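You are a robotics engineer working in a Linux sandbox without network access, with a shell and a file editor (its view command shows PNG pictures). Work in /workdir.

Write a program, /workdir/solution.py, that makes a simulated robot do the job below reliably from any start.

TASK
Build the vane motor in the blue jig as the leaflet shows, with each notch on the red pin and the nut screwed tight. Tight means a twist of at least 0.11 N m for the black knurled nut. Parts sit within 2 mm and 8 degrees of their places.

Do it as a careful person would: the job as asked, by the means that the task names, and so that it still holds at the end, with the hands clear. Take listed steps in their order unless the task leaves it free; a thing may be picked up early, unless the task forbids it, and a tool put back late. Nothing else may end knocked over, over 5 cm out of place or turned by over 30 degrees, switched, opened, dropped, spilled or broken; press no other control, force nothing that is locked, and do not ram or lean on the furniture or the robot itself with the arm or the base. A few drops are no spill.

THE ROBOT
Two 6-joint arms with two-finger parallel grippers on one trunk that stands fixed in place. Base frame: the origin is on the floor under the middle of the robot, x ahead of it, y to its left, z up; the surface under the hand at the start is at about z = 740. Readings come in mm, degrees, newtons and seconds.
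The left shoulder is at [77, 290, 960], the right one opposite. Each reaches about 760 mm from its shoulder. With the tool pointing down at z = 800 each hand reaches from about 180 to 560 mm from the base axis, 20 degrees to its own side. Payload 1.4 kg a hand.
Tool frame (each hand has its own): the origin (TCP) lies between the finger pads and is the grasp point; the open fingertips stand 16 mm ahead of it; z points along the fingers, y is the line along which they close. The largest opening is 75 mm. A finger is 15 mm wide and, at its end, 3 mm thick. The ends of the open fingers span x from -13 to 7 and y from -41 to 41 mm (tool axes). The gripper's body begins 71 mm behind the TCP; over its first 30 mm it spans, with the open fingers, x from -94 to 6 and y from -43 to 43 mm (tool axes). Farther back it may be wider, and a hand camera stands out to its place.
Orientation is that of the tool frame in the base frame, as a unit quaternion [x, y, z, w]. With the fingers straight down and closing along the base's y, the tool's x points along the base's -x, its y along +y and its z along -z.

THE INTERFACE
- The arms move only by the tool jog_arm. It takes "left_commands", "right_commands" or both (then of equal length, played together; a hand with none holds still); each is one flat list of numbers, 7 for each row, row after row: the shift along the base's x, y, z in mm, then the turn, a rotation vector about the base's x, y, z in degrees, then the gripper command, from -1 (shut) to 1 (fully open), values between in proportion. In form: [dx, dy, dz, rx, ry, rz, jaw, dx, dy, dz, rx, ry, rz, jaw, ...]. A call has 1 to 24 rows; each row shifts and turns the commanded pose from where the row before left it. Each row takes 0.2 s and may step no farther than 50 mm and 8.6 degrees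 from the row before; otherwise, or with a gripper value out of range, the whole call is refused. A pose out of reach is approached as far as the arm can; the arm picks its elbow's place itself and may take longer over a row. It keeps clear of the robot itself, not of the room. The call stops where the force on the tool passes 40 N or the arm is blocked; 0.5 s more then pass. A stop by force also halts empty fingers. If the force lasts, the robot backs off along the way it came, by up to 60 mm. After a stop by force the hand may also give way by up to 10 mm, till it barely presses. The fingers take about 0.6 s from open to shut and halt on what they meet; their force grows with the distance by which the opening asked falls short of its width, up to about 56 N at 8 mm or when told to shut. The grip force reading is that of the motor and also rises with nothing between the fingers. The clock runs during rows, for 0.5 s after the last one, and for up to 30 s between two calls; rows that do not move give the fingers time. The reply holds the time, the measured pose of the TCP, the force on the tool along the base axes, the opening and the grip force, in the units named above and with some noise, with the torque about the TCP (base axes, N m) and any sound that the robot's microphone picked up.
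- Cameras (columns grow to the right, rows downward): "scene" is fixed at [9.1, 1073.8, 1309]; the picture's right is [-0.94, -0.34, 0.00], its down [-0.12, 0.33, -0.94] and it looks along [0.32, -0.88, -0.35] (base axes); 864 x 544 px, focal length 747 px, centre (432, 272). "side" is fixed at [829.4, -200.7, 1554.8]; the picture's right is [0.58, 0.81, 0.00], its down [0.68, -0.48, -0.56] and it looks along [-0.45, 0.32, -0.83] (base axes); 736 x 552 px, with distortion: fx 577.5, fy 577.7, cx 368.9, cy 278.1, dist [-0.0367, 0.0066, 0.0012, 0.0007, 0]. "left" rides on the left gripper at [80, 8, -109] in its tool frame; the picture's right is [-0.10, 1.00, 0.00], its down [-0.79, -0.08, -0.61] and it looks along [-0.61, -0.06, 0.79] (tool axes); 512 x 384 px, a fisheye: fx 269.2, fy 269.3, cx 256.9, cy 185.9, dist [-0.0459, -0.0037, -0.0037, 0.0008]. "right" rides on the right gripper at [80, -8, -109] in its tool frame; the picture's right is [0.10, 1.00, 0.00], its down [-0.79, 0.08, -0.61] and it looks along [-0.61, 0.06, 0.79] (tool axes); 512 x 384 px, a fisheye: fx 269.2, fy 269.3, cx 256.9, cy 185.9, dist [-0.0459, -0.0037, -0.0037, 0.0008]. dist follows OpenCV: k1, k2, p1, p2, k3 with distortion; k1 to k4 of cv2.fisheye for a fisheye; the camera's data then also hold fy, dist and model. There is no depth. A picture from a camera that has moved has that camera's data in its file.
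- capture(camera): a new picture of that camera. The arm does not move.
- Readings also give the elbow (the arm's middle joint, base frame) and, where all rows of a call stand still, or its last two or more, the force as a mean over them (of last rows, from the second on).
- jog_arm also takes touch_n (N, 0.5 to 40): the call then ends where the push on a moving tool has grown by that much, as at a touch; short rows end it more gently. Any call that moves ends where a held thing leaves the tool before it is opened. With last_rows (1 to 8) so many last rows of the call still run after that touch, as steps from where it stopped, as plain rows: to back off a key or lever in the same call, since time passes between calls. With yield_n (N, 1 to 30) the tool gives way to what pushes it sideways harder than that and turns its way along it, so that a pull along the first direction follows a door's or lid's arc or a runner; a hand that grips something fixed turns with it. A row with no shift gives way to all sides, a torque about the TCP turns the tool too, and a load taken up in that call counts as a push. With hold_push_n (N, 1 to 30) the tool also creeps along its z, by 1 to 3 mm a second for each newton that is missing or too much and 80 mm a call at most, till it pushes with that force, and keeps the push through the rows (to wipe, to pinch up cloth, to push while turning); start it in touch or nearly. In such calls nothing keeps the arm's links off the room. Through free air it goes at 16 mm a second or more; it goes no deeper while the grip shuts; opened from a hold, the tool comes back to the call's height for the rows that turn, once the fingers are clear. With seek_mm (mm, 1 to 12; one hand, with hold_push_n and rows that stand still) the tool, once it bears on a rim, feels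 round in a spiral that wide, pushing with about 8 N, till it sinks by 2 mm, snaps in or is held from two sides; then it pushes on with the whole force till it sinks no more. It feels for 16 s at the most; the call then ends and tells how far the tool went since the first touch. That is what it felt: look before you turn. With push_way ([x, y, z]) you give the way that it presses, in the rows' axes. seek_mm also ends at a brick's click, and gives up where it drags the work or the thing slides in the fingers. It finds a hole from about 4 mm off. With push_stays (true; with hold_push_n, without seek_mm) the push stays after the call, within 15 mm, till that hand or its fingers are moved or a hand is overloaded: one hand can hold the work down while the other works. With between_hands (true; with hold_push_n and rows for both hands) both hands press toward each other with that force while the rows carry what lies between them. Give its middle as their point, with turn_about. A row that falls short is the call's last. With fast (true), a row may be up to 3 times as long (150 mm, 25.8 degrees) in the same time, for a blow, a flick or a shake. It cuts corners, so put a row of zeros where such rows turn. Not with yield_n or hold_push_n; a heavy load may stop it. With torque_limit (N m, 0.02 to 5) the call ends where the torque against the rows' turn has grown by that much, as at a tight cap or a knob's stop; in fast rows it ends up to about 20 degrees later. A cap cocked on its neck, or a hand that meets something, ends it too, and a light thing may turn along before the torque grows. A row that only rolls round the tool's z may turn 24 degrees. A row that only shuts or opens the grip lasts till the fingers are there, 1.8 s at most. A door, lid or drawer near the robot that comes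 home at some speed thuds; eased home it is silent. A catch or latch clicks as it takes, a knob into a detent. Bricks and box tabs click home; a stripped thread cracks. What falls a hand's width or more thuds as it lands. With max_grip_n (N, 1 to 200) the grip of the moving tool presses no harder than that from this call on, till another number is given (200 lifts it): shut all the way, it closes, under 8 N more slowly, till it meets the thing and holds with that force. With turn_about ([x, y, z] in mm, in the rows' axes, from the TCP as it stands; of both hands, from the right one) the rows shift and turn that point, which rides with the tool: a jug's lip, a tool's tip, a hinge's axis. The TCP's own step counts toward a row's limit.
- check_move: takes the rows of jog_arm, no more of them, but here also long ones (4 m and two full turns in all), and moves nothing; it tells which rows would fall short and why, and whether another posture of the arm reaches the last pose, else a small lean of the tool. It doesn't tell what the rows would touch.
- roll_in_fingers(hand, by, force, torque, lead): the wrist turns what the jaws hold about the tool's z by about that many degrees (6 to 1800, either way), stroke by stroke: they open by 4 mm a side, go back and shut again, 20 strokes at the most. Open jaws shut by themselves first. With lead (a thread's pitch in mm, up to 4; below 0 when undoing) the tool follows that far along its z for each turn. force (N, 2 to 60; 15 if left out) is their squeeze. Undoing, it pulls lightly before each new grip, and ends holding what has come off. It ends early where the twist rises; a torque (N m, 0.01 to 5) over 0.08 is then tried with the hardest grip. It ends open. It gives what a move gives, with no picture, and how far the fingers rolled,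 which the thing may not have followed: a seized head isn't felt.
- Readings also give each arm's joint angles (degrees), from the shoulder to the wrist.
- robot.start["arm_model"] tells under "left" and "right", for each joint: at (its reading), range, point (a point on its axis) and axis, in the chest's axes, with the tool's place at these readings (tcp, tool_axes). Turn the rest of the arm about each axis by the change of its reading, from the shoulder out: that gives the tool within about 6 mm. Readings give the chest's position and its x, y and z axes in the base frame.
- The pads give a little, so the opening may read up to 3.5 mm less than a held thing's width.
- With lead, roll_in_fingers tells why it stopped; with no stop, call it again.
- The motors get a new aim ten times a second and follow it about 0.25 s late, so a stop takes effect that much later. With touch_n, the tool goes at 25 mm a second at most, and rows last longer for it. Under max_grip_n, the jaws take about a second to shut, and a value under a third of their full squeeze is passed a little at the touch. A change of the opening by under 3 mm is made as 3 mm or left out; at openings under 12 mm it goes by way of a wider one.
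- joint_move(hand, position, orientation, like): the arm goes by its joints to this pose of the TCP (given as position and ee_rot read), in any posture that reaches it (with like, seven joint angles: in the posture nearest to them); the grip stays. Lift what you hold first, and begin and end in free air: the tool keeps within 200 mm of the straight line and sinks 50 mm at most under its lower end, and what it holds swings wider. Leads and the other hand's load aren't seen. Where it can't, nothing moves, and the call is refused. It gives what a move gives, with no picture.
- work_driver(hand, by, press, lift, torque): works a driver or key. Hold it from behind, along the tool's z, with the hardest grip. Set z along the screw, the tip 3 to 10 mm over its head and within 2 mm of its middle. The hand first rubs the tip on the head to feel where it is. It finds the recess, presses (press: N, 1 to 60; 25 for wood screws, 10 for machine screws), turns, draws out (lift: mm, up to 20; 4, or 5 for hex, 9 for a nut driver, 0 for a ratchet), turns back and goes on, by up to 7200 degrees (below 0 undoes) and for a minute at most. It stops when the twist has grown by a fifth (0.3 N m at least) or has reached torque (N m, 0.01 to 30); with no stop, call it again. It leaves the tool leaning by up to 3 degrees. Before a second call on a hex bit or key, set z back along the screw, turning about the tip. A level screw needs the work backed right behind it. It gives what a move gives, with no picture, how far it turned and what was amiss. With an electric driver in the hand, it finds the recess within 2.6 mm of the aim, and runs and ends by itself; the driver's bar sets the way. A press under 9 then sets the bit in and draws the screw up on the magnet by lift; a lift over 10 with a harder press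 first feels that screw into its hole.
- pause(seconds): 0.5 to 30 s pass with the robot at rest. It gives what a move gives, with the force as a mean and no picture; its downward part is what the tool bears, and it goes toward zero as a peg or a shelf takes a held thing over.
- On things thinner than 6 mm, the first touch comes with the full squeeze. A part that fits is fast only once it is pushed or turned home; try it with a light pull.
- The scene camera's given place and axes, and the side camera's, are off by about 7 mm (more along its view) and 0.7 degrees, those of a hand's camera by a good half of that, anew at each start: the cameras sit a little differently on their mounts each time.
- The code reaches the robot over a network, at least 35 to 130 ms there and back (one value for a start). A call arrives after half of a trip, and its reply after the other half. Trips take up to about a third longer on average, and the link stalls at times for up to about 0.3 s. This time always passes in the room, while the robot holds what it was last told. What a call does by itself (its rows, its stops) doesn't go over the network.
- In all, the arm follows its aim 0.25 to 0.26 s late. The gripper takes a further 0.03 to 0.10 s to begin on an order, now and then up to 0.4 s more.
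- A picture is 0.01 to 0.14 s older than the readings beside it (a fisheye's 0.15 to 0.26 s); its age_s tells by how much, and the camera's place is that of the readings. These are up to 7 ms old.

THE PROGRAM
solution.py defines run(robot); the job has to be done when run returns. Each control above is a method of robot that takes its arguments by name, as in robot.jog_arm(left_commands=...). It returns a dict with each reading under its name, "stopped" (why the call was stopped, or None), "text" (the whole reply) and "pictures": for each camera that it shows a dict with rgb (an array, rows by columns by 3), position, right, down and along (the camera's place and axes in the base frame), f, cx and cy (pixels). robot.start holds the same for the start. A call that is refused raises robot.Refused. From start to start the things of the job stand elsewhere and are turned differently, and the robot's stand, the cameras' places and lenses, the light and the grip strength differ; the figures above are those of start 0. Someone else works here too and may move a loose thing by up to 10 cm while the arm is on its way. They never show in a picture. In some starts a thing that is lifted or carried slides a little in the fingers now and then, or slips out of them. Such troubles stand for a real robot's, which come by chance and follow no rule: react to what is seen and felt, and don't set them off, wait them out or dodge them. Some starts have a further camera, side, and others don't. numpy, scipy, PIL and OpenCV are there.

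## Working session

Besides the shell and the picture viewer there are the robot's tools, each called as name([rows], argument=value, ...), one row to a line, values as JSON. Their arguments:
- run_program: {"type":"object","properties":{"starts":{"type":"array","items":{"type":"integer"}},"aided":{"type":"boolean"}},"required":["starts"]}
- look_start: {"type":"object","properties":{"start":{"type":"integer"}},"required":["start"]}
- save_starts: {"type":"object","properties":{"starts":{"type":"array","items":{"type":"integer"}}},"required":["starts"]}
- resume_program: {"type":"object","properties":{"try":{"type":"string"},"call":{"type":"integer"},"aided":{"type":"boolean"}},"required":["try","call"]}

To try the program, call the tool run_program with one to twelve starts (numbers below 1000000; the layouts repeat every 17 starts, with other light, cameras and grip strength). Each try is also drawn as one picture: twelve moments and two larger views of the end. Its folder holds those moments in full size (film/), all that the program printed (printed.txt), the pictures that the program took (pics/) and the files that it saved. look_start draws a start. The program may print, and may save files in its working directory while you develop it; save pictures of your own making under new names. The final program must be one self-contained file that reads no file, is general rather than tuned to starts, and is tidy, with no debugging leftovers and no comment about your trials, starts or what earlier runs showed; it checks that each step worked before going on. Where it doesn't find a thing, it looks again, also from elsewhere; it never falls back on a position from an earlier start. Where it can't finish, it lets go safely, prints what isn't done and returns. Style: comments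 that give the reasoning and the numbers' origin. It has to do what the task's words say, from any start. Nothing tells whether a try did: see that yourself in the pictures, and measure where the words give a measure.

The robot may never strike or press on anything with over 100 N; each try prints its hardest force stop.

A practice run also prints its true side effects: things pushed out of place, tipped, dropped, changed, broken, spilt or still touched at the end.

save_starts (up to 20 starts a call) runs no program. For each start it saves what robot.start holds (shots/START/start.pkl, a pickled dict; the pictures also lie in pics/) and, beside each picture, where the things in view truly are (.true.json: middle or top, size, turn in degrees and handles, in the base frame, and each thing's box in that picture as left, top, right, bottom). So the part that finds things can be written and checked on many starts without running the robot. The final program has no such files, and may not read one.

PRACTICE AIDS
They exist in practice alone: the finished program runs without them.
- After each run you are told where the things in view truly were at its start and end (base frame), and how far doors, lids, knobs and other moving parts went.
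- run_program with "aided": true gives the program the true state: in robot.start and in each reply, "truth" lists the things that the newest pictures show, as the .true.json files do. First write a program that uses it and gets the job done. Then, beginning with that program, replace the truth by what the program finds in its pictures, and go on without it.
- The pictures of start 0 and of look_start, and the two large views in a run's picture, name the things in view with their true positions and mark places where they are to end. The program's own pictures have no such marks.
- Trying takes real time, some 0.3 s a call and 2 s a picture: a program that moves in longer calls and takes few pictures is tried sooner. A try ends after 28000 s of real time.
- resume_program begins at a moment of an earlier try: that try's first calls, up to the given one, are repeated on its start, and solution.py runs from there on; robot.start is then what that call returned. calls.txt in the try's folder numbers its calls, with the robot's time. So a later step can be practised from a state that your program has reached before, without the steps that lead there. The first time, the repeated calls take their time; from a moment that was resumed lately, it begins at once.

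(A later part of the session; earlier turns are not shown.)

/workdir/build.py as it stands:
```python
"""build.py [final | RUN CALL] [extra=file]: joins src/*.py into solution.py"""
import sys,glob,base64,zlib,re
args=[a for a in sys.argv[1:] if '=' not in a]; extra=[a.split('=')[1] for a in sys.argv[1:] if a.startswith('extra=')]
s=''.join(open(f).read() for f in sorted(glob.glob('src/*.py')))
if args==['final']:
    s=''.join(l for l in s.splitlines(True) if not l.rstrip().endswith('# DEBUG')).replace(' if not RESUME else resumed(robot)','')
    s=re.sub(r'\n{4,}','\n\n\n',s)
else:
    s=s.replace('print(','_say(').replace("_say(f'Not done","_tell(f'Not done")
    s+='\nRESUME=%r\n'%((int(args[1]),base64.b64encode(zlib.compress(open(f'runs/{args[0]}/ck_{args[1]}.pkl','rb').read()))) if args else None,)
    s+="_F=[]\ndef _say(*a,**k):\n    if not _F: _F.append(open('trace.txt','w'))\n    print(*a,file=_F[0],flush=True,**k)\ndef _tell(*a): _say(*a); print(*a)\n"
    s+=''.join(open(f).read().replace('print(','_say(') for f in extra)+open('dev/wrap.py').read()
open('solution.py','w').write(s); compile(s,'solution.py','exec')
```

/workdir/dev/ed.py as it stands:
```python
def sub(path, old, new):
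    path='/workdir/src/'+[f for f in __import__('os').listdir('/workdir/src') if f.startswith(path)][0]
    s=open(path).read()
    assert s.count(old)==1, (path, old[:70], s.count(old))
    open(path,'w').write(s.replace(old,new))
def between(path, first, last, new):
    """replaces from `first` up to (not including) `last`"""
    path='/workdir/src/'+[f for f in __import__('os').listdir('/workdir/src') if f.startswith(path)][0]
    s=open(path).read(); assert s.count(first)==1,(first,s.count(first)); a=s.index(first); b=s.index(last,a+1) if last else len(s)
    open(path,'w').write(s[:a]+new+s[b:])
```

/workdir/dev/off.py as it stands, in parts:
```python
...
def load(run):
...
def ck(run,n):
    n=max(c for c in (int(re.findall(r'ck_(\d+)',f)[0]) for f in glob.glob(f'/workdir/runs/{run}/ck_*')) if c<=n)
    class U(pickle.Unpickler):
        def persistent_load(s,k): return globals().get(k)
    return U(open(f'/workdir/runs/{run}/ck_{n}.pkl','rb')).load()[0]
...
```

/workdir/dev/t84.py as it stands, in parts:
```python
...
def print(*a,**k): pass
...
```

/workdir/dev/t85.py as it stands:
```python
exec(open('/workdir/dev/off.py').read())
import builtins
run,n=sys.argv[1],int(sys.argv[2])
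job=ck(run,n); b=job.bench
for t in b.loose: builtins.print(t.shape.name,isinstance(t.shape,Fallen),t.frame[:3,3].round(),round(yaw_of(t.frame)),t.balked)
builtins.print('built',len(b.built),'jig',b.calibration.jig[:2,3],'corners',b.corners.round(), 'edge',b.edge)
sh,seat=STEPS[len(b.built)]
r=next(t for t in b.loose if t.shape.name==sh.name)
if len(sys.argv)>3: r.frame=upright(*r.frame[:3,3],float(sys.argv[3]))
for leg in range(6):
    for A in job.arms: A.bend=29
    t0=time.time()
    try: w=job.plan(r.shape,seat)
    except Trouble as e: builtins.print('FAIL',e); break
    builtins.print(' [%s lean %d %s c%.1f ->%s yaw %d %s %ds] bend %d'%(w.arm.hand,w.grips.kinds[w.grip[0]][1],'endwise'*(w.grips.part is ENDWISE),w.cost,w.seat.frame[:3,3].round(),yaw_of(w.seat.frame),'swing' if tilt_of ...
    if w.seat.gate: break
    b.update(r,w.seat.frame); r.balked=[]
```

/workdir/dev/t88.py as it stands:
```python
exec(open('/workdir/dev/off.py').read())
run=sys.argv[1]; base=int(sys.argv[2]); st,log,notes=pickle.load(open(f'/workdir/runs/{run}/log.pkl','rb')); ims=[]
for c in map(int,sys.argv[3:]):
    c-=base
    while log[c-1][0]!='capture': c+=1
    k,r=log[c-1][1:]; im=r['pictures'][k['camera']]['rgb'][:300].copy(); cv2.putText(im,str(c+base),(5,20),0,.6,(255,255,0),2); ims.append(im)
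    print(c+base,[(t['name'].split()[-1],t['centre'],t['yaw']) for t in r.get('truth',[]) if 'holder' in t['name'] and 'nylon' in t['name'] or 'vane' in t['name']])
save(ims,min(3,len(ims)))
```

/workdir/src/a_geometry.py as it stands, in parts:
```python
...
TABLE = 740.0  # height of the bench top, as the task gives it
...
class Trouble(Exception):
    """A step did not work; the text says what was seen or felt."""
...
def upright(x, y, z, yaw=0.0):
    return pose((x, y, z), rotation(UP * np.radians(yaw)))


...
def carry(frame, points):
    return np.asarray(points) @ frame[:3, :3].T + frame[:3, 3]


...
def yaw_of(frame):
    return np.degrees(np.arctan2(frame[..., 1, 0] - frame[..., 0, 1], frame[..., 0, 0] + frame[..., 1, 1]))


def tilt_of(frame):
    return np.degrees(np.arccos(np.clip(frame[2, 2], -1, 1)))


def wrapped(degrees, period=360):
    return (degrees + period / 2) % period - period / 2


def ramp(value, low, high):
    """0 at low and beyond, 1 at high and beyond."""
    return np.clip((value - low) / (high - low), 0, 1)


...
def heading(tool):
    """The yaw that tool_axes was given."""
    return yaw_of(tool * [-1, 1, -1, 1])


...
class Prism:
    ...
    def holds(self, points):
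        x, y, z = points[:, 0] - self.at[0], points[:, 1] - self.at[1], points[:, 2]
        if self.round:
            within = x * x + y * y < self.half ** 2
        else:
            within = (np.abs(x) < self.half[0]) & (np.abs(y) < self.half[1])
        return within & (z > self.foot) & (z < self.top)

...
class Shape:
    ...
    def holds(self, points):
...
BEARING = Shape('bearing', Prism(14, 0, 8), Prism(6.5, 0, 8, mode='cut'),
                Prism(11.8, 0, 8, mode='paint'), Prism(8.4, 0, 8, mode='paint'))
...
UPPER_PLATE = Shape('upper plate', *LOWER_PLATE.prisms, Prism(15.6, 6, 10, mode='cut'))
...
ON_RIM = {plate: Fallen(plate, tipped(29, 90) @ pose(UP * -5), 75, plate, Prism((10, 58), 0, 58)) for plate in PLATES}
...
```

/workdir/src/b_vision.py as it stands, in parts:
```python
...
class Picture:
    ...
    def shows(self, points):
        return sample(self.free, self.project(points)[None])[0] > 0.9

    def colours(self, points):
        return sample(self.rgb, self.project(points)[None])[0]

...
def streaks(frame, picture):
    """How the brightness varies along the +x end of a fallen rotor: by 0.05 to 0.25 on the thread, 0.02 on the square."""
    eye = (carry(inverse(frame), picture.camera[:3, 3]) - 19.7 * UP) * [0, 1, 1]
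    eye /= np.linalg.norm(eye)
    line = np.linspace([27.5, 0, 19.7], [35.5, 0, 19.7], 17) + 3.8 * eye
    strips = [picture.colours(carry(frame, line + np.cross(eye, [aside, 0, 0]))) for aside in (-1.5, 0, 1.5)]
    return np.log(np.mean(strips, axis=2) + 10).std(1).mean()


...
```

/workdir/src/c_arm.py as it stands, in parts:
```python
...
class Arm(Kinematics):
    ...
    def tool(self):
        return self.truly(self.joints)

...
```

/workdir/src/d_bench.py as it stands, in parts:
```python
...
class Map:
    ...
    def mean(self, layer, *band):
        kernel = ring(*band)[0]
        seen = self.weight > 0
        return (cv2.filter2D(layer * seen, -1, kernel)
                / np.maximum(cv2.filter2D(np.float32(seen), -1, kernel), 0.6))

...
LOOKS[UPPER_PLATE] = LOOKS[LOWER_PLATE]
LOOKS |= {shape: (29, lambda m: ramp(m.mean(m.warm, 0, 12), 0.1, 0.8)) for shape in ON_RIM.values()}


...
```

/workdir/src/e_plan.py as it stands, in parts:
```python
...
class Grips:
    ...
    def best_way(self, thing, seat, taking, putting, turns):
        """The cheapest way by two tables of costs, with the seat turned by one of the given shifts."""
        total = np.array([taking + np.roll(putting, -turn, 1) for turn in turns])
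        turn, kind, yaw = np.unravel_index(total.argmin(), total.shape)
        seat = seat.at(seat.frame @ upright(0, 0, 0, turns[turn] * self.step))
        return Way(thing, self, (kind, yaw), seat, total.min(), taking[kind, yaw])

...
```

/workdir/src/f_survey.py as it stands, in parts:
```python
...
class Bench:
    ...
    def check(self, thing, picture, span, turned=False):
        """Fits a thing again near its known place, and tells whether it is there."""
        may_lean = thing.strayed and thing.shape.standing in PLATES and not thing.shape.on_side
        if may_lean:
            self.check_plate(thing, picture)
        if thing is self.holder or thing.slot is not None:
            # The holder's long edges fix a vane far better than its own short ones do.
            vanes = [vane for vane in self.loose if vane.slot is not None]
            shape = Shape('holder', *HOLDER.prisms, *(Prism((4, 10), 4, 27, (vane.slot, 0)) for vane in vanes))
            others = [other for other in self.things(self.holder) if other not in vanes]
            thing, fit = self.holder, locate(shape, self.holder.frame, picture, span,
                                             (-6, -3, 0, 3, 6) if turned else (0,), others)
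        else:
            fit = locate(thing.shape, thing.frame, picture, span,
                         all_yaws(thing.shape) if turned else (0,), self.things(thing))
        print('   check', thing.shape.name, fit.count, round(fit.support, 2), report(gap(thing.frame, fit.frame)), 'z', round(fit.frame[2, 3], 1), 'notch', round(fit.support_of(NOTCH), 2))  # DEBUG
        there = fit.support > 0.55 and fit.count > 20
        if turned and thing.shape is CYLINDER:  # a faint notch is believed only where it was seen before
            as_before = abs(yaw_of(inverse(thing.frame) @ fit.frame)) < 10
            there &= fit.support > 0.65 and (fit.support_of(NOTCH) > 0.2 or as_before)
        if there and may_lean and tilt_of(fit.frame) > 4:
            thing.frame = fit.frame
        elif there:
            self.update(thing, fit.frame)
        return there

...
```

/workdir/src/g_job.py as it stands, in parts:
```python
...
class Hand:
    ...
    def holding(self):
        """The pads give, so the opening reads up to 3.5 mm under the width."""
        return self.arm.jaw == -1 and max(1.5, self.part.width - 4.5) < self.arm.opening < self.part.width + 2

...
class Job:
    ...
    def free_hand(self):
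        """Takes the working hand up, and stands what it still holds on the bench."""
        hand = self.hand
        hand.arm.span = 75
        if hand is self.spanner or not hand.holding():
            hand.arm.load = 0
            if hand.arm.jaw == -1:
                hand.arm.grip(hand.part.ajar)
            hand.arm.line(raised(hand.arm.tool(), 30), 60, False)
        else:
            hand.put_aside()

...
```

View /workdir/pics/f.png

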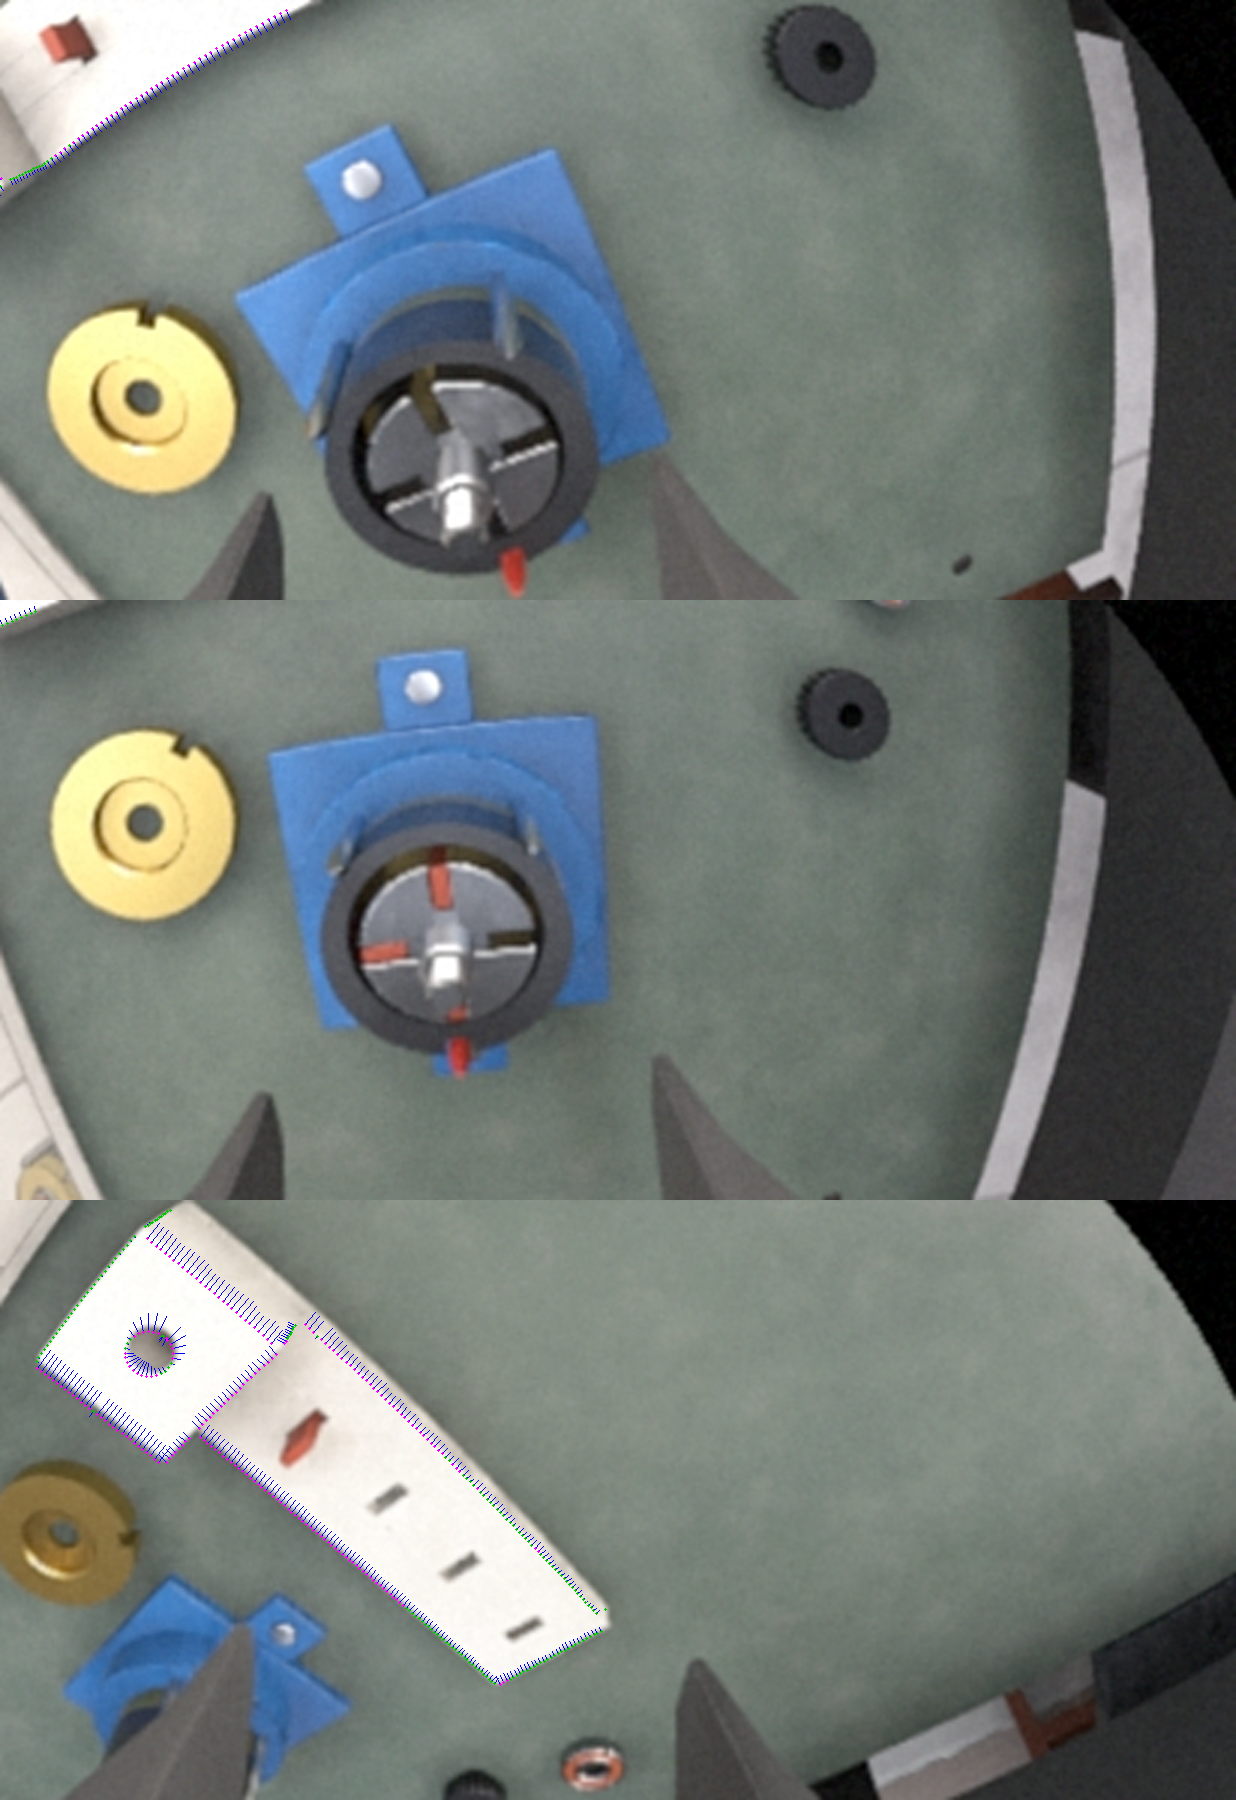

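```bash
cd /workdir && python3 - <<'E'
exec(open('dev/ed.py').read())
sub('b','''    strips = [picture.colours(carry(frame, line + np.cross(eye, [aside, 0, 0]))) for aside in (-1.5, 0, 1.5)]
    return np.log(np.mean(strips, axis=2) + 10).std(1).mean()
''','''    strips = [carry(frame, line + np.cross(eye, [aside, 0, 0])) for aside in (-1.5, 0, 1.5)]
    if not picture.shows(np.concatenate(strips)).all():
        return 0.035  # a hidden end speaks for neither
    return np.mean([np.log(picture.colours(strip).mean(1) + 10).std() for strip in strips])
''')
sub('f',"there = fit.support > 0.55 and fit.count > 20","there = fit.support > 0.55 and fit.count > max(20, thing.shape.radius)  # a glimpse does not fix a large thing")
E
cat > dev/x10.py <<'E'
def patch(job):
    for t in job.bench.loose:
        if t.shape is UPPER_PLATE: t.strayed=True
E
cat > dev/t90.py <<'E'
exec(open('/workdir/dev/off.py').read())
job=ck('035_start232',266)
for t in job.bench.loose: print(t.shape.name,t.frame[:3,3].round(),round(yaw_of(t.frame)),t.slot)
print(job.failures)
E
python3 dev/t90.py; grep -n -E '^==|^!!' runs/035_start232/trace.txt | sed -n 9,16p | cut -c1-150; python3 build.py 035_start232 266 extra=dev/x10.py
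```

```text
holder [ 364. -141.  741.] -4 None
upper plate [532.  74. 740.] -118 None
bearing [549.  62. 739.] 0 None
nut [306.  57. 740.] 0 None
1
227:== upper plate call 247 left (0, 1.0) cost 0.1 at [506. 128.] to [458.  -7. 798.] yaws [-96, 77]
238:!! STOP call 257 stopped in row 24 (left hand): the held thing left the tool; the comma []
240:!! the left arm fell short: stopped in row 24 (left hand): the held thing left the tool; the commanded pose is now the measured one
247:== upper plate call 266 left (16, 2.333333333333333) cost 4.6 at [532.  74.] to [352.   4. 740.] yaws [-34, -54]
252:!! the upper plate is not where it was
256:== upper plate call 279 left (30, 3.5) cost 4.6 at [534.  74.] to [458.  -7. 798.] yaws [-66, 23]
261:!! the upper plate is not where it was
265:== upper plate call 290 right (36, 4.0) cost 5.8 at [534.  74.] to [458.  -7. 798.] yaws [6, 95]
```

resume_program(try="035_start232", call=266, aided=true)

```text
start 232: the program ran to its end; ended at 1226 s after 305 calls; force stops 0; side effects: none; picture: runs/042_start232/film.png
truly, at the start (base frame, mm): ball bearing middle [539.0, 68.0, 744.0], turned -131.0 degrees; bronze end plate middle [403.0, 97.0, 745.0], turned -92.0 degrees; ball bearing middle [510.0, -241.0, 744.0], turned 85.0 degrees; bronze end plate middle [496.0, 135.0, 745.0], turned 96.0 degrees; dark motor cylinder middle [311.0, -25.0, 752.0], turned -40.0 degrees; slotted rotor middle [351.0, -216.0, 778.0], turned 86.0 degrees; fibre vane middle [411.0, -136.0, 755.0], turned -92.0 degrees; fibre vane middle [377.0, -134.0, 755.0], turned -92.0 degrees; fibre vane middle [343.0, -133.0, 755.0], turned -92.0 degrees; fibre vane middle [309.0, -131.0, 755.0], turned -92.0 degrees; black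 knurled nut middle [297.0, 62.0, 748.0], turned -173.0 degrees; blue tray middle [370.0, 472.0, 771.0], turned -90.0 degrees; nylon parts holder middle [389.0, -135.0, 756.0], turned 88.0 degrees; wooden bar holder middle [553.0, 472.0, 768.0], turned -90.0 degrees; fine P400 sanding disc middle [540.0, 273.0, 761.0], turned 115.0 degrees; leaflet middle [701.0, -42.0, 873.0], turned -89.0 degrees
truly, at the end (base frame, mm): ball bearing middle [450.0, 0.0, 807.0], turned 123.0 degrees; bronze end plate middle [450.0, 0.0, 769.0], turned -90.0 degrees; ball bearing middle [450.0, 0.0, 765.0], turned 173.0 degrees; bronze end plate middle [450.0, 0.0, 803.0], turned -88.0 degrees; dark motor cylinder middle [451.0, 0.0, 786.0], turned -86.0 degrees; slotted rotor middle [450.0, 0.0, 786.0], turned 176.0 degrees; fibre vane middle [465.0, -1.0, 785.0], turned 176.0 degrees; fibre vane middle [434.0, 1.0, 785.0], turned -4.0 degrees; fibre vane middle [451.0, 14.0, 785.0], turned -94.0 degrees; fibre vane middle [449.0, -15.0, 785.0], turned -94.0 degrees; black knurled nut middle [450.0, 0.0, 819.0], turned -87.0 degrees; blue tray middle [370.0, 472.0, 771.0], turned -90.0 degrees; nylon parts holder middle [387.0, -134.0, 756.0], turned 87.0 degrees; yellow-taped bundle middle [135.0, -580.0, 758.0], turned -179.0 degrees; fine P400 sanding disc middle [540.0, 273.0, 761.0], turned 115.0 degrees; red-taped bundle middle [65.0, -580.0, 758.0], turned -180.0 degrees
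calls 305 cpu 159
```

```bash
cd /workdir; cut -c1-170 runs/042_start232/trace.txt | head -90
```

```text
== upper plate call 266 left (16, 2.333333333333333)  cost 4.6 at [532.  74.] to [352.   4. 740.] yaws [-34, -54]
   check bearing 147 0.28 [-15.6   9.4  -0.2   0.    0.    0. ] z 738.7 notch 0.08
   notch 0.5 0.64 before -3.3
   plate 0.66 0.6 leaning 0.91 7.1 [531.2  73.  743.9]
   pocket 0.03
   check upper plate 166 0.92 [ 0.3 -0.2 -0.6 -0.1 -0.1  2.4] z 743.4 notch 0.2
== upper plate off its foot call 270 left (12, 2.0)  cost 13.8 at [531.  73.] to [352.   4. 740.] yaws [-24, -150]
   check bearing 0 0.0 [-14.  10.   0.   0.   0.   0.] z 738.9 notch 0.0
   notch -1.0 0.67 before 1.7
   plate 0.87 7.5 leaning 0.89 8.2 [532.2  74.  744. ]
   pocket 0.02
   check upper plate 166 0.88 [ 0.1 -0.1 -0.2 -0.2 -0.1  0.3] z 743.2 notch 0.2
   notch 0.0 0.54 before 0.9
   plate 0.85 8.1 leaning 0.87 8.4 [531.6  73.7 743. ]
   pocket 0.07
   check upper plate 191 0.85 [ 0.1 -0.  -0.1 -0.2 -0.   0.2] z 742.8 notch 0.1
   at [-0.5  0.9 -1.3] [ 0.2  0.  -0. ]
   at [0.7 0.7 2.4] [-0.  -0.2  0.2]
   at [-0.9  0.7 -0.4] [0.1 0.2 0.2]
   gripped 57.2 49.8
   held 166 0.91 [-0.3  0.  -0.3 -0.2 -0.   0.1] total [-0.6  0.  -0.4 -0.1  0.   0.2]  0.91
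  set down [ 0.2  0.8  0.2  0.  -0.2  0.3] [1.0, -0.9, 5.7] [  45.   45.   92.   49.   79. -105.]
== upper plate off its foot call 288 right (-33, -1.75)  cost 9.6 at [352.   5.] to [ 332. -216.  769.] yaws [138, -45]
   check holder 262 0.96 [-0.7  4.5  1.2 -0.1  0.3  0.5] z 742.3 notch 0.0
   check nut 58 0.87 [-1.2  2.2  0.8  0.   0.   0. ] z 740.8 notch 0.69
   notch 0.0 0.52 before -0.1
   plate 0.9 0.1 leaning 0.97 8.6 [352.1   7.8 744.6]
   pocket 0.04
   check upper plate 146 0.9 [0.  0.  0.3 0.  0.  0.1] z 742.2 notch 0.25
   notch -0.5 0.58 before -0.0
   plate 0.88 0.0 leaning 0.96 5.7 [351.    9.4 742.8]
   pocket 0.03
   check upper plate 148 0.88 [-0.   0.  -0.   0.   0.  -1.2] z 742.0 notch 0.0
   at [ 1.  -1.1  0.8] [ 0.4 -0.3 -0.2]
   gripped 56.8 50.3
   held 125 0.83 [ 0.5  0.1  0.  -0.2 -0.4  0.5] total [ 1.3  0.1  2.5 -0.6 -0.5  0.2]  0.83
!! STOP call 299 stopped in row 5 (right hand): the held thing left the tool; the comma []
Trying again, because the right arm fell short: stopped in row 5 (right hand): the held thing left the tool; the commanded pose is now the measured one.
!! the right arm fell short: stopped in row 5 (right hand): the held thing left the tool; the commanded pose is now the measured one
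   notch -64.5 0.23 before -0.0
   notch -30.0 0.25 before -0.0
     upper plate [ 373.  -222.5] 0.26 [(0.59, 0), (0.47, -30)]  0.29
   notch -65.0 0.41 before 0.6
   notch -124.0 0.33 before -0.0
     upper plate [265.  197.5] 0.15 [(0.39, -66), (0.4, -124)]  0.05
   notch 35.5 0.33 before 0.0
   notch 66.5 0.14 before -0.0
     upper plate [ 208.  -228.5] 0.11 [(0.39, 35), (0.5, 0)]  0.06
    fallen upper plate [ 194.5 -126.5] 0.54 [(0.86, 3), (0.53, -55)] [0.36 0.33] -0.19
    fallen upper plate [ 196.  -174.5] 0.46 [(0.77, 2), (0.51, 0)] [0.37 0.3 ] -0.15
    fallen upper plate [194.5 -69.5] 0.41 [(0.66, 3), (0.27, 30)] [0.44 0.22] 0.07
   notch 11.5 0.28 before 0.0
   notch 39.0 0.25 before 0.0
     upper plate [ 359.5 -219.5] 0.37 [(0.44, 11), (0.51, 39)]  0.35
   notch -65.0 0.41 before 0.6
   notch -44.5 0.19 before 0.0
     upper plate [265.  197.5] 0.11 [(0.39, -66), (0.52, 0)]  0.07
    fallen upper plate [ 349.  -222.5] 0.77 [(0.54, -37), (0.74, -47)] [0.44 0.45] 0.09
    fallen upper plate [ 196.  -165.5] 0.32 [(0.67, -78), (0.41, -104)] [0.46 0.38] 0.12
    fallen upper plate [509.5 136. ] 0.32 [(0.48, 68), (0.53, 47)] [0.44 0.44] 0.06
   notch 11.5 0.28 before 0.0
   notch -43.5 0.31 before 0.0
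     upper plate [ 365.5 -219.5] 0.38 [(0.44, 11), (0.57, -44)]  0.39
   notch -65.0 0.41 before 0.6
   notch 123.0 0.38 before 0.0
     upper plate [265.  197.5] 0.12 [(0.39, -66), (0.21, 123)]  -0.08
   notch 5.0 0.21 before 0.1
   notch 131.0 0.2 before 0.0
     upper plate [632.5  95.5] 0.11 [(0.42, 0), (0.47, 0)]  0.05
    fallen upper plate [ 358. -215.] 0.57 [(0.43, -32), (0.64, 87)] [0.55 0.58] 0.48
    fallen upper plate [359.5 184. ] 0.31 [(0.54, 96), (0.78, -91)] [0.53 0.75] 0.99
    fallen upper plate [ 196. -164.] 0.3 [(0.69, -78), (0.47, 77)] [0.47 0.4 ] 0.16
== upper plate off its foot call 324 left (-30, -1.5)  cost 6.1 at [365. 171.] to [381.   4. 737.] yaws [-91, 0]
   ends -92 0.71 1.61
   ends 88 0.76 0.76
   check upper plate 177 0.71 [15.4 -7.1 -0.1 -2.3  0.1 -0.6] z 739.9 notch 0.57
   ends -91 0.7 1.6
   ends 89 0.74 0.74
   check upper plate 179 0.7 [-11.3   1.    0.   -0.8   0.    0.3] z 739.9 notch 0.57
   at [1.3 2.8 2.5] [-0.3 -0.4 -0.2]
   at [-0.3  0.7  0.6] [-0.1  0.6  0.2]
   gripped 0.0 38.6
Trying again, because the fingers shut without the upper plate.
!! the fingers shut without the upper plate
   notch -66.0 0.37 before 0.0
   notch -136.5 0.26 before -0.0
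     upper plate [ 367.  -213.5] 0.13 [(0.65, -66), (0.46, -136)]  0.18
   notch 3.0 0.31 before 0.0
   notch -180.0 -0.0 before 0.0
     upper plate [266.5 352. ] 0.12 [(0.3, 3), (0.0, 0)]  -0.22
```

```bash
cd /workdir && cut -c1-170 runs/042_start232/trace.txt | grep -v '   notch' | sed -n 72,175p; python3 dev/t88.py 042_start232 266 272 298 301 304 312 318 326 329 340 | cut -c1-50
```

```text
     upper plate [266.5 202. ] 0.13 [(0.32, 135), (0.39, 0)]  -0.02
    fallen upper plate [214. -86.] 0.45 [(0.45, -5), (0.85, -85)] [0.27 0.37] -0.15
    fallen upper plate [ 211. -134.] 0.38 [(0.81, -2), (0.0, 0)] [0.28 0.21] -0.43
    fallen upper plate [ 332.5 -161. ] 0.33 [(0.51, -83), (0.51, 132)] [0.47 0.49] 0.2
     upper plate [ 365.5 -218. ] 0.25 [(0.54, 0), (0.89, -65)]  0.47
     upper plate [266.5 196. ] 0.13 [(0.32, 135), (0.41, -143)]  -0.01
     upper plate [632.5  97. ] 0.11 [(0.61, -141), (0.46, 0)]  0.14
    fallen upper plate [ 629.5 -179. ] 0.3 [(0.61, -91), (0.55, 148)] [0.55 0.62] 0.59
    fallen upper plate [ 353.5 -174.5] 0.29 [(0.46, 113), (0.59, -59)] [0.55 0.53] 0.4
    fallen upper plate [263.5 347.5] 0.29 [(0.52, 16), (0.36, -11)] [0.42 0.38] -0.01
== upper plate off its foot call 358 right (36, 4.0)  cost 12.6 at [ 630. -179.] to [352.   4. 740.] yaws [0, 135]
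   ends 16 0.56 1.01
   ends -164 0.49 0.87
   check upper plate 190 0.56 [17.6  4.1 -2.6  0.  -0.1 15.8] z 737.4 notch 0.43
== upper plate off its foot call 361 right (36, 4.0)  cost 13.6 at [ 647. -175.] to [352.   4. 740.] yaws [16, 135]
   ends 176 0.47 0.61
   ends -5 0.5 0.97
   check upper plate 194 0.5 [  0.7   2.7   1.4  -0.    0.2 -20.6] z 738.8 notch 0.0
Trying again, because the upper plate is not where it was.
!! the upper plate is not where it was
     upper plate [734.5 -15.5] 0.16 [(0.53, 48), (0.4, -130)]  0.13
    fallen upper plate [697. -11.] 0.4 [(0.6, 6), (0.51, -62)] [0.5  0.49] 0.23
    fallen upper plate [521.5  -3.5] 0.33 [(0.42, -80), (0.41, -99)] [0.44 0.35] 0.06
    fallen upper plate [542.5 107.5] 0.32 [(0.51, -64), (0.55, 60)] [0.29 0.34] -0.23
     upper plate [734.5 -15.5] 0.16 [(0.53, 48), (0.4, -130)]  0.13
    fallen upper plate [697. -11.] 0.4 [(0.6, 6), (0.51, -62)] [0.5  0.49] 0.23
    fallen upper plate [521.5  -3.5] 0.33 [(0.42, -80), (0.41, -99)] [0.44 0.35] 0.06
    fallen upper plate [542.5 107.5] 0.32 [(0.51, -64), (0.55, 60)] [0.29 0.34] -0.23
     upper plate [ 370. -236.] 0.7 [(0.89, -65), (0.82, 0)]  1.05
     upper plate [266.5 190. ] 0.15 [(0.54, 0), (0.48, 0)]  0.16
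     upper plate [734.5 -14. ] 0.13 [(0.41, 53), (0.41, 36)]  0.04
== upper plate call 379 right (0, 1.0)  cost 0.5 at [ 370. -237.] to [458.  -7. 798.] yaws [127, -79]
   check holder 358 0.88 [ 0.2 -2.6 -3.2  0.4  0.7 -0.1] z 739.1 notch 0.91
   plate 0.83 0.0 leaning 0.85 1.2 [ 370.5 -237.   740.8]
   pocket 0.34
   check upper plate 156 0.87 [ 0.1 -0.   0.   0.1  0.1 -0.5] z 739.3 notch 0.0
   plate 0.87 0.1 leaning 0.86 0.3 [ 369.7 -234.9  739. ]
   pocket 0.49
   check upper plate 239 0.91 [-0.   0.   0.1  0.1  0.1  0.1] z 738.8 notch 0.77
   at [ 0.1  0.5 -0.5] [ 0.1 -0.  -0.1]
   gripped 57.0 50.2
   held 219 0.86 [ 0.  -0.1 -0.  -0.4 -0.7  0.3] total [-0.3 -0.1 -0.2 -0.5 -0.6  0.2]  0.86
   held 220 0.7 [ 0.  -0.  -0.1 -0.1 -0.1  0.2] total [-0.2 -0.1 -0.3 -0.5 -0.7  0.4]  0.7
   jig 444 0.73 [-0.9  2.9  0.3 -0.4 -0.2  0.3] tilt 0.41
   held 220 0.71 [ 0.  -0.1  0.   0.  -0.   0.2] total [-0.3 -0.2 -0.2 -0.5 -0.6  0.4]  0.71
   jig 383 0.8 [ 0.1 -0.1 -0.3 -0.1  0.1  0. ] tilt 0.46
  over 12.5 [ 0.2  0.3 21.   0.1 -0.6 -0.1] [0. 0.]  
  peck [-0.5  0.3  9.9  0.6 -0.   0.1] [-0.6, -1.4, -1.1]
  lower [-0.1 -0.4 -0.4  0.3  0.1  0.1] [0.6, -0.5, 1.6]
   held 220 0.67 [ 0.1 -0.  -0.   0.   0.   0.1] total [-0.2 -0.2 -0.3 -0.5 -0.6  0.3]  0.66
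   jig 400 0.78 [0.1 0.4 0.5 0.1 0.1 0.1] tilt 0.3
   jig 451 0.7 [-0.1 -1.  -0.3 -0.2  0.2 -0.1] tilt 0.56
  placed 224 0.82 [-0.  -0.   0.1  0.3  0.5  0.1] [([450.0, 0.0, 769.0], -90.0, 180), ([450.0, 0.0, 803.0], -89.0, 0)]
== bearing call 397 left (-8, 0.33333333333333337)  cost 1.5 at [549.  62.] to [458.  -7. 803.] yaws [90, -151]
   drift 46.8 27
   check bearing 210 0.41 [-12.2 -15.1  -0.3   0.    0.    0. ] z 738.6 notch 0.4
Trying again, because the bearing is not where it was.
!! the bearing is not where it was
     bearing [536.5  35.5] 0.36 [(0.82, 0), (0.9, 0)]  0.76
     bearing [484. -68.] 0.2 [(0.2, 0), (0.5, 0)]  0.19
     bearing [629.5  82. ] 0.17 [(0.54, 0), (0.58, 0)]  0.25
== bearing call 412 left (24, 3.0)  cost 2.3 at [537.  37.] to [458.  -7. 803.] yaws [-6, -103]
   check bearing 221 0.92 [ 1.2 -2.3 -2.5  0.   0.1 -0. ] z 737.5 notch 0.94
   check bearing 111 0.79 [ 0.  -1.5 -0.3  0.   0.  -0. ] z 737.3 notch 0.7
   felt 107 0.75 [-1.8 -0.1  1.6 -0.   0.  -0. ] level 738.9 [-3.7, 2.5, 4.1]
   at [2.7 0.1 2.8] [-0.3 -0.5  0. ]
!! bias 422 [ 0.  -0.7  1.  -0.3  0.1  0.7]
   at [ 3.1 -0.4  3.6] [-0.3 -0.4  0.1]
   at [-0.3  0.6 -0.6] [ 0.1  0.2 -0. ]
   gripped 26.0 50.1
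   held 164 0.68 [ 0.1 -0.3  0.1 -0.   1.4  0. ] total [-0.6 -0.3 -0.1  0.1  1.2  0. ]  0.68
   held 163 0.9 [-0.4  0.3 -0.2  0.2 -0.8 -0.1] total [-1.  -0.  -0.3  0.2  0.4 -0.1]  0.81
   jig 339 0.89 [ 0.1 -0.5 -1.   0.   0.2 -0.1] tilt 0.24
   held 164 0.85 [-0.4  0.3 -0.2  0.1 -0.6 -0.1] total [-0.9 -0.  -0.3  0.2  0.6 -0.1]  0.76
   jig 439 0.88 [-1.  -0.7 -0.2  0.1 -0.1 -0.3] tilt 0.21
  over 7.5 [-1.1  1.7 13.   0.1 -0.   0.4] [0. 0.]  
  peck [-0.4 -0.2  3.2 -0.7 -0.1 -0. ] [3.0, -1.9, 1.8]
  lower [ 0.1  0.4  2.9  0.3 -0.1  0.1] [4.1, -1.1, 3.0]
   held 164 0.7 [-0.3  0.3 -0.2  0.1 -0.4 -0.1] total [-0.9 -0.  -0.3  0.2  0.8 -0.1]  0.63
   jig 438 0.87 [ 0.1 -0.2  0.3 -0.  -0.   0.2] tilt 0.18
   jig 407 0.89 [0.9 1.3 0.4 0.1 0.1 0. ] tilt 0.34
  placed 69 0.77 [ 0.1 -0.1 -0.5  0.1 -0.3 -0. ] [([450.0, 0.0, 807.0], 122.0, 0), ([450.0, 0.0, 765.0], 173.0, 0)]
== nut call 437 right (0, 1.0)  cost 0.1 at [305.  60.] to [458.  -7. 819.] yaws [54, 143]
   check nut 86 0.74 [ 0.1  0.6  0.9  0.1 -0.   0. ] z 741.7 notch 0.69
   check nut 99 0.59 [-0.3 -0.9  0.5  0.1 -0.  -0. ] z 742.3 notch 0.64
   felt 102 0.55 [ 0.1  0.8 -0.5 -0.   0.   0. ] level 741.8 [0.4, -0.3, 5.2]
   at [2.5 0.9 1.5] [ 0.6 -0.4  0. ]
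   at [1.2 0.1 1.5] [ 0.  -0.6  0.1]
   gripped 25.2 49.5
   held 73 0.56 [-0.3 -0.2 -0.1 -0.4  0.3  0.2] total [ 1.3 -0.2  1.6 -0.9  0.7  0.2]  0.56
   held 73 0.54 [ 0.1  0.   0.1 -0.1  1.8  0. ] total [ 1.4 -0.1  1.7 -1.   2.5  0.3]  0.51
   jig 466 0.84 [ 2.1 -0.8  1.9  0.4  0.4 -0.1] tilt 0.54
   held 73 0.63 [ 0.  -0.1  0.1 -0.3  1.8  0.1] total [ 1.3 -0.3  1.7 -1.2  2.5  0.4]  0.62
   jig 421 0.81 [-0.3  0.1 -0.1 -0.1  0.   0.1] tilt 0.51
  over 5 [ 0.3  1.3 11.4  0.2 -0.1 -0.2] [0. 0.]  
  peck [0.4 0.9 0.5 0.4 0.4 0.2] [-2.5, -2.5, 0.0]
  lower [ 0.  -0.4 -1.4  0.1  0.2  0.1] [5.8, 6.4, 2.0]
   held 72 0.65 [ 0.2  0.2  0.1  0.4 -0.5 -0.1] total [ 1.5  0.   1.7 -0.5  0.1  0.1]  0.6
   jig 389 0.8 [ 0.4  0.  -0.1  0.2  0.  -0.1] tilt 0.67
   jig 379 0.76 [-1.1  0.8  0.  -0.1 -0.1  0.2] tilt 0.57
  placed 101 0.69 [ 0.5  0.2 -0.5  0.   0.8  0. ] [([450.0, 0.0, 827.0], -83.0, 0)]
== spanner call 459 right (8, 1.6666666666666665) cost 0 sweep 200
   jig 396 0.8 [ 1.  -0.5  1.2  0.5  0.4 -0.1] tilt 0.63
   jig 394 0.78 [ 0.2  0.  -0.2  0.3  0.1 -0.1] tilt 0.95
272 [('vane', [464.0, 0.0, 785.0], 179.0), ('vane'
304 [('vane', [464.0, 0.0, 785.0], 179.0), ('vane'
304 [('vane', [464.0, 0.0, 785.0], 179.0), ('vane'
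304 [('vane', [464.0, 0.0, 785.0], 179.0), ('vane'
313 [('vane', [464.0, 0.0, 785.0], 179.0), ('vane'
318 [('vane', [464.0, 0.0, 785.0], 179.0), ('vane'
326 [('vane', [464.0, 0.0, 785.0], 179.0), ('vane'
332 [('vane', [464.0, 0.0, 785.0], 179.0), ('vane'
343 [('vane', [464.0, 0.0, 785.0], 179.0), ('vane'
```

View /workdir/pics/f.png

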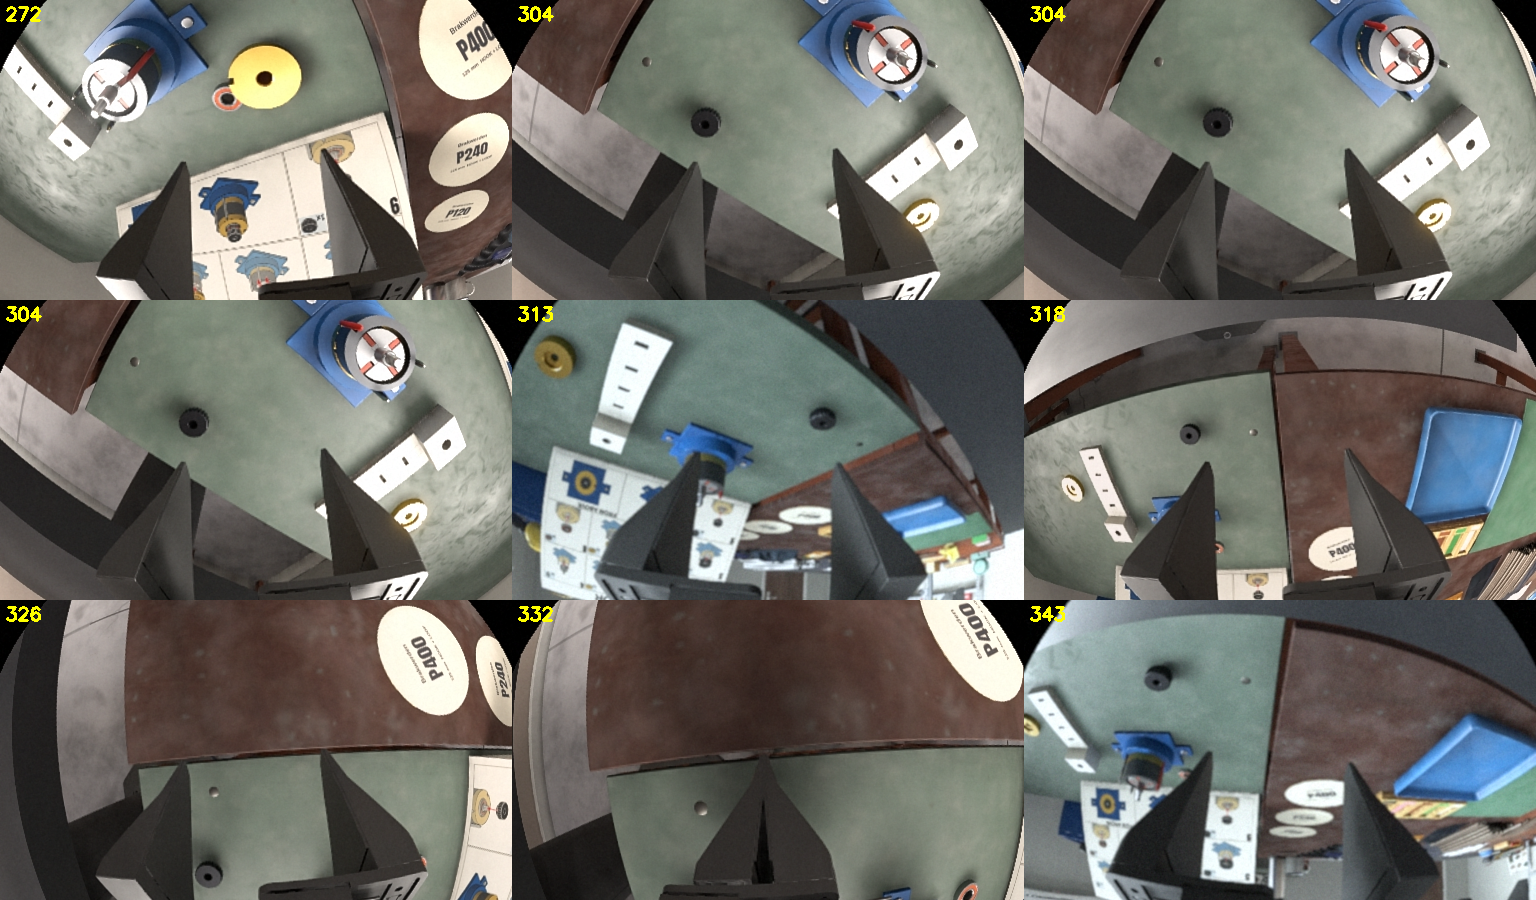

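```bash
cd /workdir && cat > dev/t91.py <<'E'
exec(open('/workdir/dev/off.py').read())
run='042_start232'; st,log,notes=pickle.load(open(f'/workdir/runs/{run}/log.pkl','rb'))
for i in range(294-267,304-267):
    name,k,r=log[i]
    if 'right_position' in r:
        R=Rotation.from_quat(r['right_ee_rot']).as_matrix()
        print(i+267,name,len(k.get('right_commands',[]))//7,r['clock'],r['right_position'],'z',R[:,2].round(2),'y',R[:,1].round(2),r['right_grip_width'],r['right_ft_force'],r['right_joint angles'],r['stopped'])
        if 'right_commands' in k and i+267 in(298,299): print(np.reshape(k['right_commands'],(-1,7)).round(1))
        print([l for l in r['text'].split('\n') if 'sound' in l or 'thud' in l or 'hear' in l])
    print('   ',[(t['centre'],t['tilt']) for t in r.get('truth',[]) if 'plate' in t['name']])
E
python3 dev/t91.py | cut -c1-260
```

```text
    []
295 jog_arm 6 565.0 [337.9, 22.2, 760.2] z [ 0.4  -0.35 -0.85] y [-0.63 -0.78  0.02] 71.6 [-1.5, -3.8, 2.1] [65.8, 59.5, 0.0, 78.8, 51.9, 120.7, -73.0] None
[]
    []
296 jog_arm 3 566.9 [336.8, 22.6, 761.1] z [ 0.4  -0.35 -0.85] y [-0.62 -0.78  0.02] 56.8 [0.9, -0.9, 0.0] [65.9, 59.5, 0.0, 78.8, 52.1, 120.7, -73.0] None
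[]
    [([450.0, 0.0, 769.0], 180), ([345.0, 11.0, 745.0], 180)]
    [([450.0, 0.0, 769.0], 180), ([345.0, 11.0, 745.0], 180)]
298 jog_arm 24 572.5 [306.8, -153.9, 897.4] z [ 0.56 -0.51 -0.65] y [ 0.14  0.84 -0.53] 56.8 [-0.6, 0.8, -0.9] [51.7, 14.4, 0.0, 115.8, 54.3, 139.1, 51.3] None
[[  3.1   2.6  13.    0.1  -1.6   0.4  -1. ]
 [ -0.1  -0.2  11.7   0.   -0.    0.   -1. ]
 [  0.7   1.5  21.4   0.4  -0.2   0.   -1. ]
 [  0.    0.1  31.3   0.2  -0.1   0.   -1. ]
 [ -0.4  -0.9  31.3   0.   -0.    0.   -1. ]
 [ -0.4  -0.9  31.3   0.   -0.    0.   -1. ]
 [  1.  -12.4   7.7   2.3  -2.9  -5.4  -1. ]
 [  0.5 -14.2   2.7   2.8  -3.5  -6.4  -1. ]
 [ -0.2 -14.    2.1   2.9  -3.6  -6.3  -1. ]
 [ -1.2 -13.    2.5   3.1  -3.6  -6.2  -1. ]
 [ -1.8 -12.4   2.1   3.1  -3.7  -6.2  -1. ]
 [ -2.2 -12.    1.4   3.2  -3.7  -6.1  -1. ]
 [ -2.6 -11.5   0.8   3.3  -3.8  -6.   -1. ]
 [ -2.8 -10.9   0.3   3.3  -3.8  -6.   -1. ]
 [ -2.9 -10.4  -0.3   3.4  -3.9  -5.9  -1. ]
 [ -2.9  -9.8  -0.7   3.4  -4.   -5.8  -1. ]
 [ -2.8  -9.3  -1.2   3.5  -4.   -5.7  -1. ]
 [ -2.6  -8.9  -1.5   3.5  -4.1  -5.7  -1. ]
 [ -2.3  -8.4  -1.8   3.5  -4.2  -5.6  -1. ]
 [ -2.   -8.   -2.    3.6  -4.3  -5.5  -1. ]
 [ -1.7  -7.6  -2.1   3.6  -4.3  -5.4  -1. ]
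 [ -1.3  -7.3  -2.2   3.6  -4.4  -5.3  -1. ]
 [ -0.9  -7.1  -2.2   3.7  -4.5  -5.3  -1. ]
 [ -0.5  -7.   -2.1   3.7  -4.6  -5.2  -1. ]]
[]
    [([450.0, 0.0, 769.0], 180), ([320.0, -162.0, 886.0], 102)]
299 jog_arm 13 574.4 [310.2, -187.1, 895.8] z [ 0.6  -0.56 -0.57] y [ 0.6   0.79 -0.15] 0.0 [-0.9, 0.2, -0.4] [48.2, 5.4, 0.0, 127.4, 49.6, 145.0, 82.2] stopped in row 5 (right hand): the held thing left the tool; the commanded pose is now the measured one
[[ -0.1  -6.9  -1.9   3.7  -4.7  -5.1  -1. ]
 [  0.2  -6.9  -1.7   3.7  -4.8  -5.   -1. ]
 [  0.5  -6.9  -1.4   3.7  -4.8  -4.9  -1. ]
 [  0.8  -7.1  -1.    3.7  -4.9  -4.8  -1. ]
 [  0.9  -7.3  -0.7   3.8  -5.   -4.7  -1. ]
 [ -0.7  -4.1 -12.9   1.7  -2.2  -2.4  -1. ]
 [ -1.6  -0.2 -31.2  -0.5   0.7   0.2  -1. ]
 [ -0.3  -0.3 -26.4  -0.    0.    0.   -1. ]
 [ -0.3  -0.3 -19.5  -0.    0.    0.   -1. ]
 [ -0.1  -0.1 -12.7  -0.    0.    0.   -1. ]
 [ -0.2  -0.2  -5.8  -0.    0.    0.   -1. ]
 [  0.    0.    0.    0.    0.    0.   -1. ]
 [  0.    0.    0.    0.    0.    0.   -1. ]]
['heard: thud']
    [([450.0, 0.0, 769.0], 180), ([367.0, -230.0, 745.0], 0)]
300 joint_move 0 575.2 [310.2, -187.0, 895.9] z [ 0.6  -0.56 -0.57] y [ 0.6   0.79 -0.15] 0.0 [-0.1, -0.3, 0.2] [48.3, 5.4, 0.0, 127.4, 49.6, 145.0, 82.2] None
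[]
    [([450.0, 0.0, 769.0], 180), ([367.0, -230.0, 745.0], 0)]
301 jog_arm 10 578.2 [309.9, -187.6, 925.5] z [ 0.6  -0.56 -0.57] y [ 0.6   0.79 -0.15] 66.0 [-0.2, 0.2, -1.9] [48.2, 2.2, 0.0, 123.3, 56.7, 145.0, 82.0] None
[]
    [([450.0, 0.0, 769.0], 180), ([367.0, -230.0, 745.0], 0)]
302 jog_arm 16 582.1 [259.4, -328.0, 948.6] z [ 0.01  0.02 -1.  ] y [-0.07  1.    0.02] 66.0 [0.4, 1.6, -2.2] [-6.6, -5.9, 0.0, 117.2, 68.3, 88.8, -10.9] None
[]
    [([450.0, 0.0, 769.0], 180), ([367.0, -230.0, 745.0], 0)]
303 jog_arm 0 587.3 [259.7, -328.1, 949.0] z [ 0.01  0.02 -1.  ] y [-0.07  1.    0.02] 66.0 [0.5, 1.0, -1.7] [-6.7, -5.9, 0.0, 117.1, 68.3, 88.7, -10.9] None
[]
    [([450.0, 0.0, 769.0], 180), ([367.0, -230.0, 745.0], 0)]
```

```bash
cd /workdir && python3 - <<'E'
exec(open('dev/ed.py').read())
sub('d',"""LOOKS |= {shape: (29, lambda m: ramp(m.mean(m.warm, 0, 12), 0.1, 0.8)) for shape in ON_RIM.values()}
""","")
sub('e','''        total = np.array([taking + np.roll(putting, -turn, 1) for turn in turns])
''','''        if tilt_of(seat.frame) > 45:  # with a half turn of the wrist on top of the swing, the thing would be whirled about
            taking = taking + np.abs(wrapped(heading(thing.frame @ self.holds) - heading(seat.frame @ self.holds[0, 0]))) / 90
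        total = np.array([taking + np.roll(putting, -turn, 1) for turn in turns])
''')
sub('g','''        if hand is self.spanner or not hand.holding():
            hand.arm.load = 0
''','''        if hand is self.spanner or not hand.holding():
            if hand.arm.load:  # it has dropped, so it is to be sought under the hand
                hand.thing.frame = upright(*hand.arm.tool()[:2, 3], TABLE, yaw_of(hand.thing.frame))
            hand.arm.load = 0
''')
E
ls runs/042_start232 | grep ck_ | tr '\n' ' '; python3 dev/t85.py 042_start232 288 | grep -E '^ \[|FAIL|Error'
```

```text
ck_266.pkl ck_288.pkl ck_324.pkl ck_358.pkl ck_379.pkl ck_386.pkl ck_397.pkl ck_412.pkl ck_427.pkl ck_437.pkl ck_449.pkl ck_459.pkl  [ 563.  157.  816.]] edge 175.0
 [right lean -33  c11.5 ->[ 332. -216.  769.] yaw -51 swing 41s] bend 29 [126, -45]
 [right lean -30  c6.1 ->[361. -77. 737.] yaw -45 swing 4s] bend 29 [-45, -45]
 [right lean 0  c0.1 ->[458.  -7. 798.] yaw 88 jig 1s] bend 29 [147, -79]
```

```bash
cd /workdir && python3 - <<'E'
exec(open('dev/ed.py').read())
between('e',"        if tilt_of(seat.frame) > 45:  # with a half","        total = np.array([taking + np.roll(putting","")
E
cat > dev/x11.py <<'E'
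def _stop(self): raise Trouble('practice ends here')
_mv=Job.move
def _move(self,shape,seat):
    if shape is BEARING: self.hand=None; raise Trouble('practice ends here')
    return _mv(self,shape,seat)
Job.move=_move
E
python3 build.py 042_start232 288 extra=dev/x11.py
```

```text
(no output)
```

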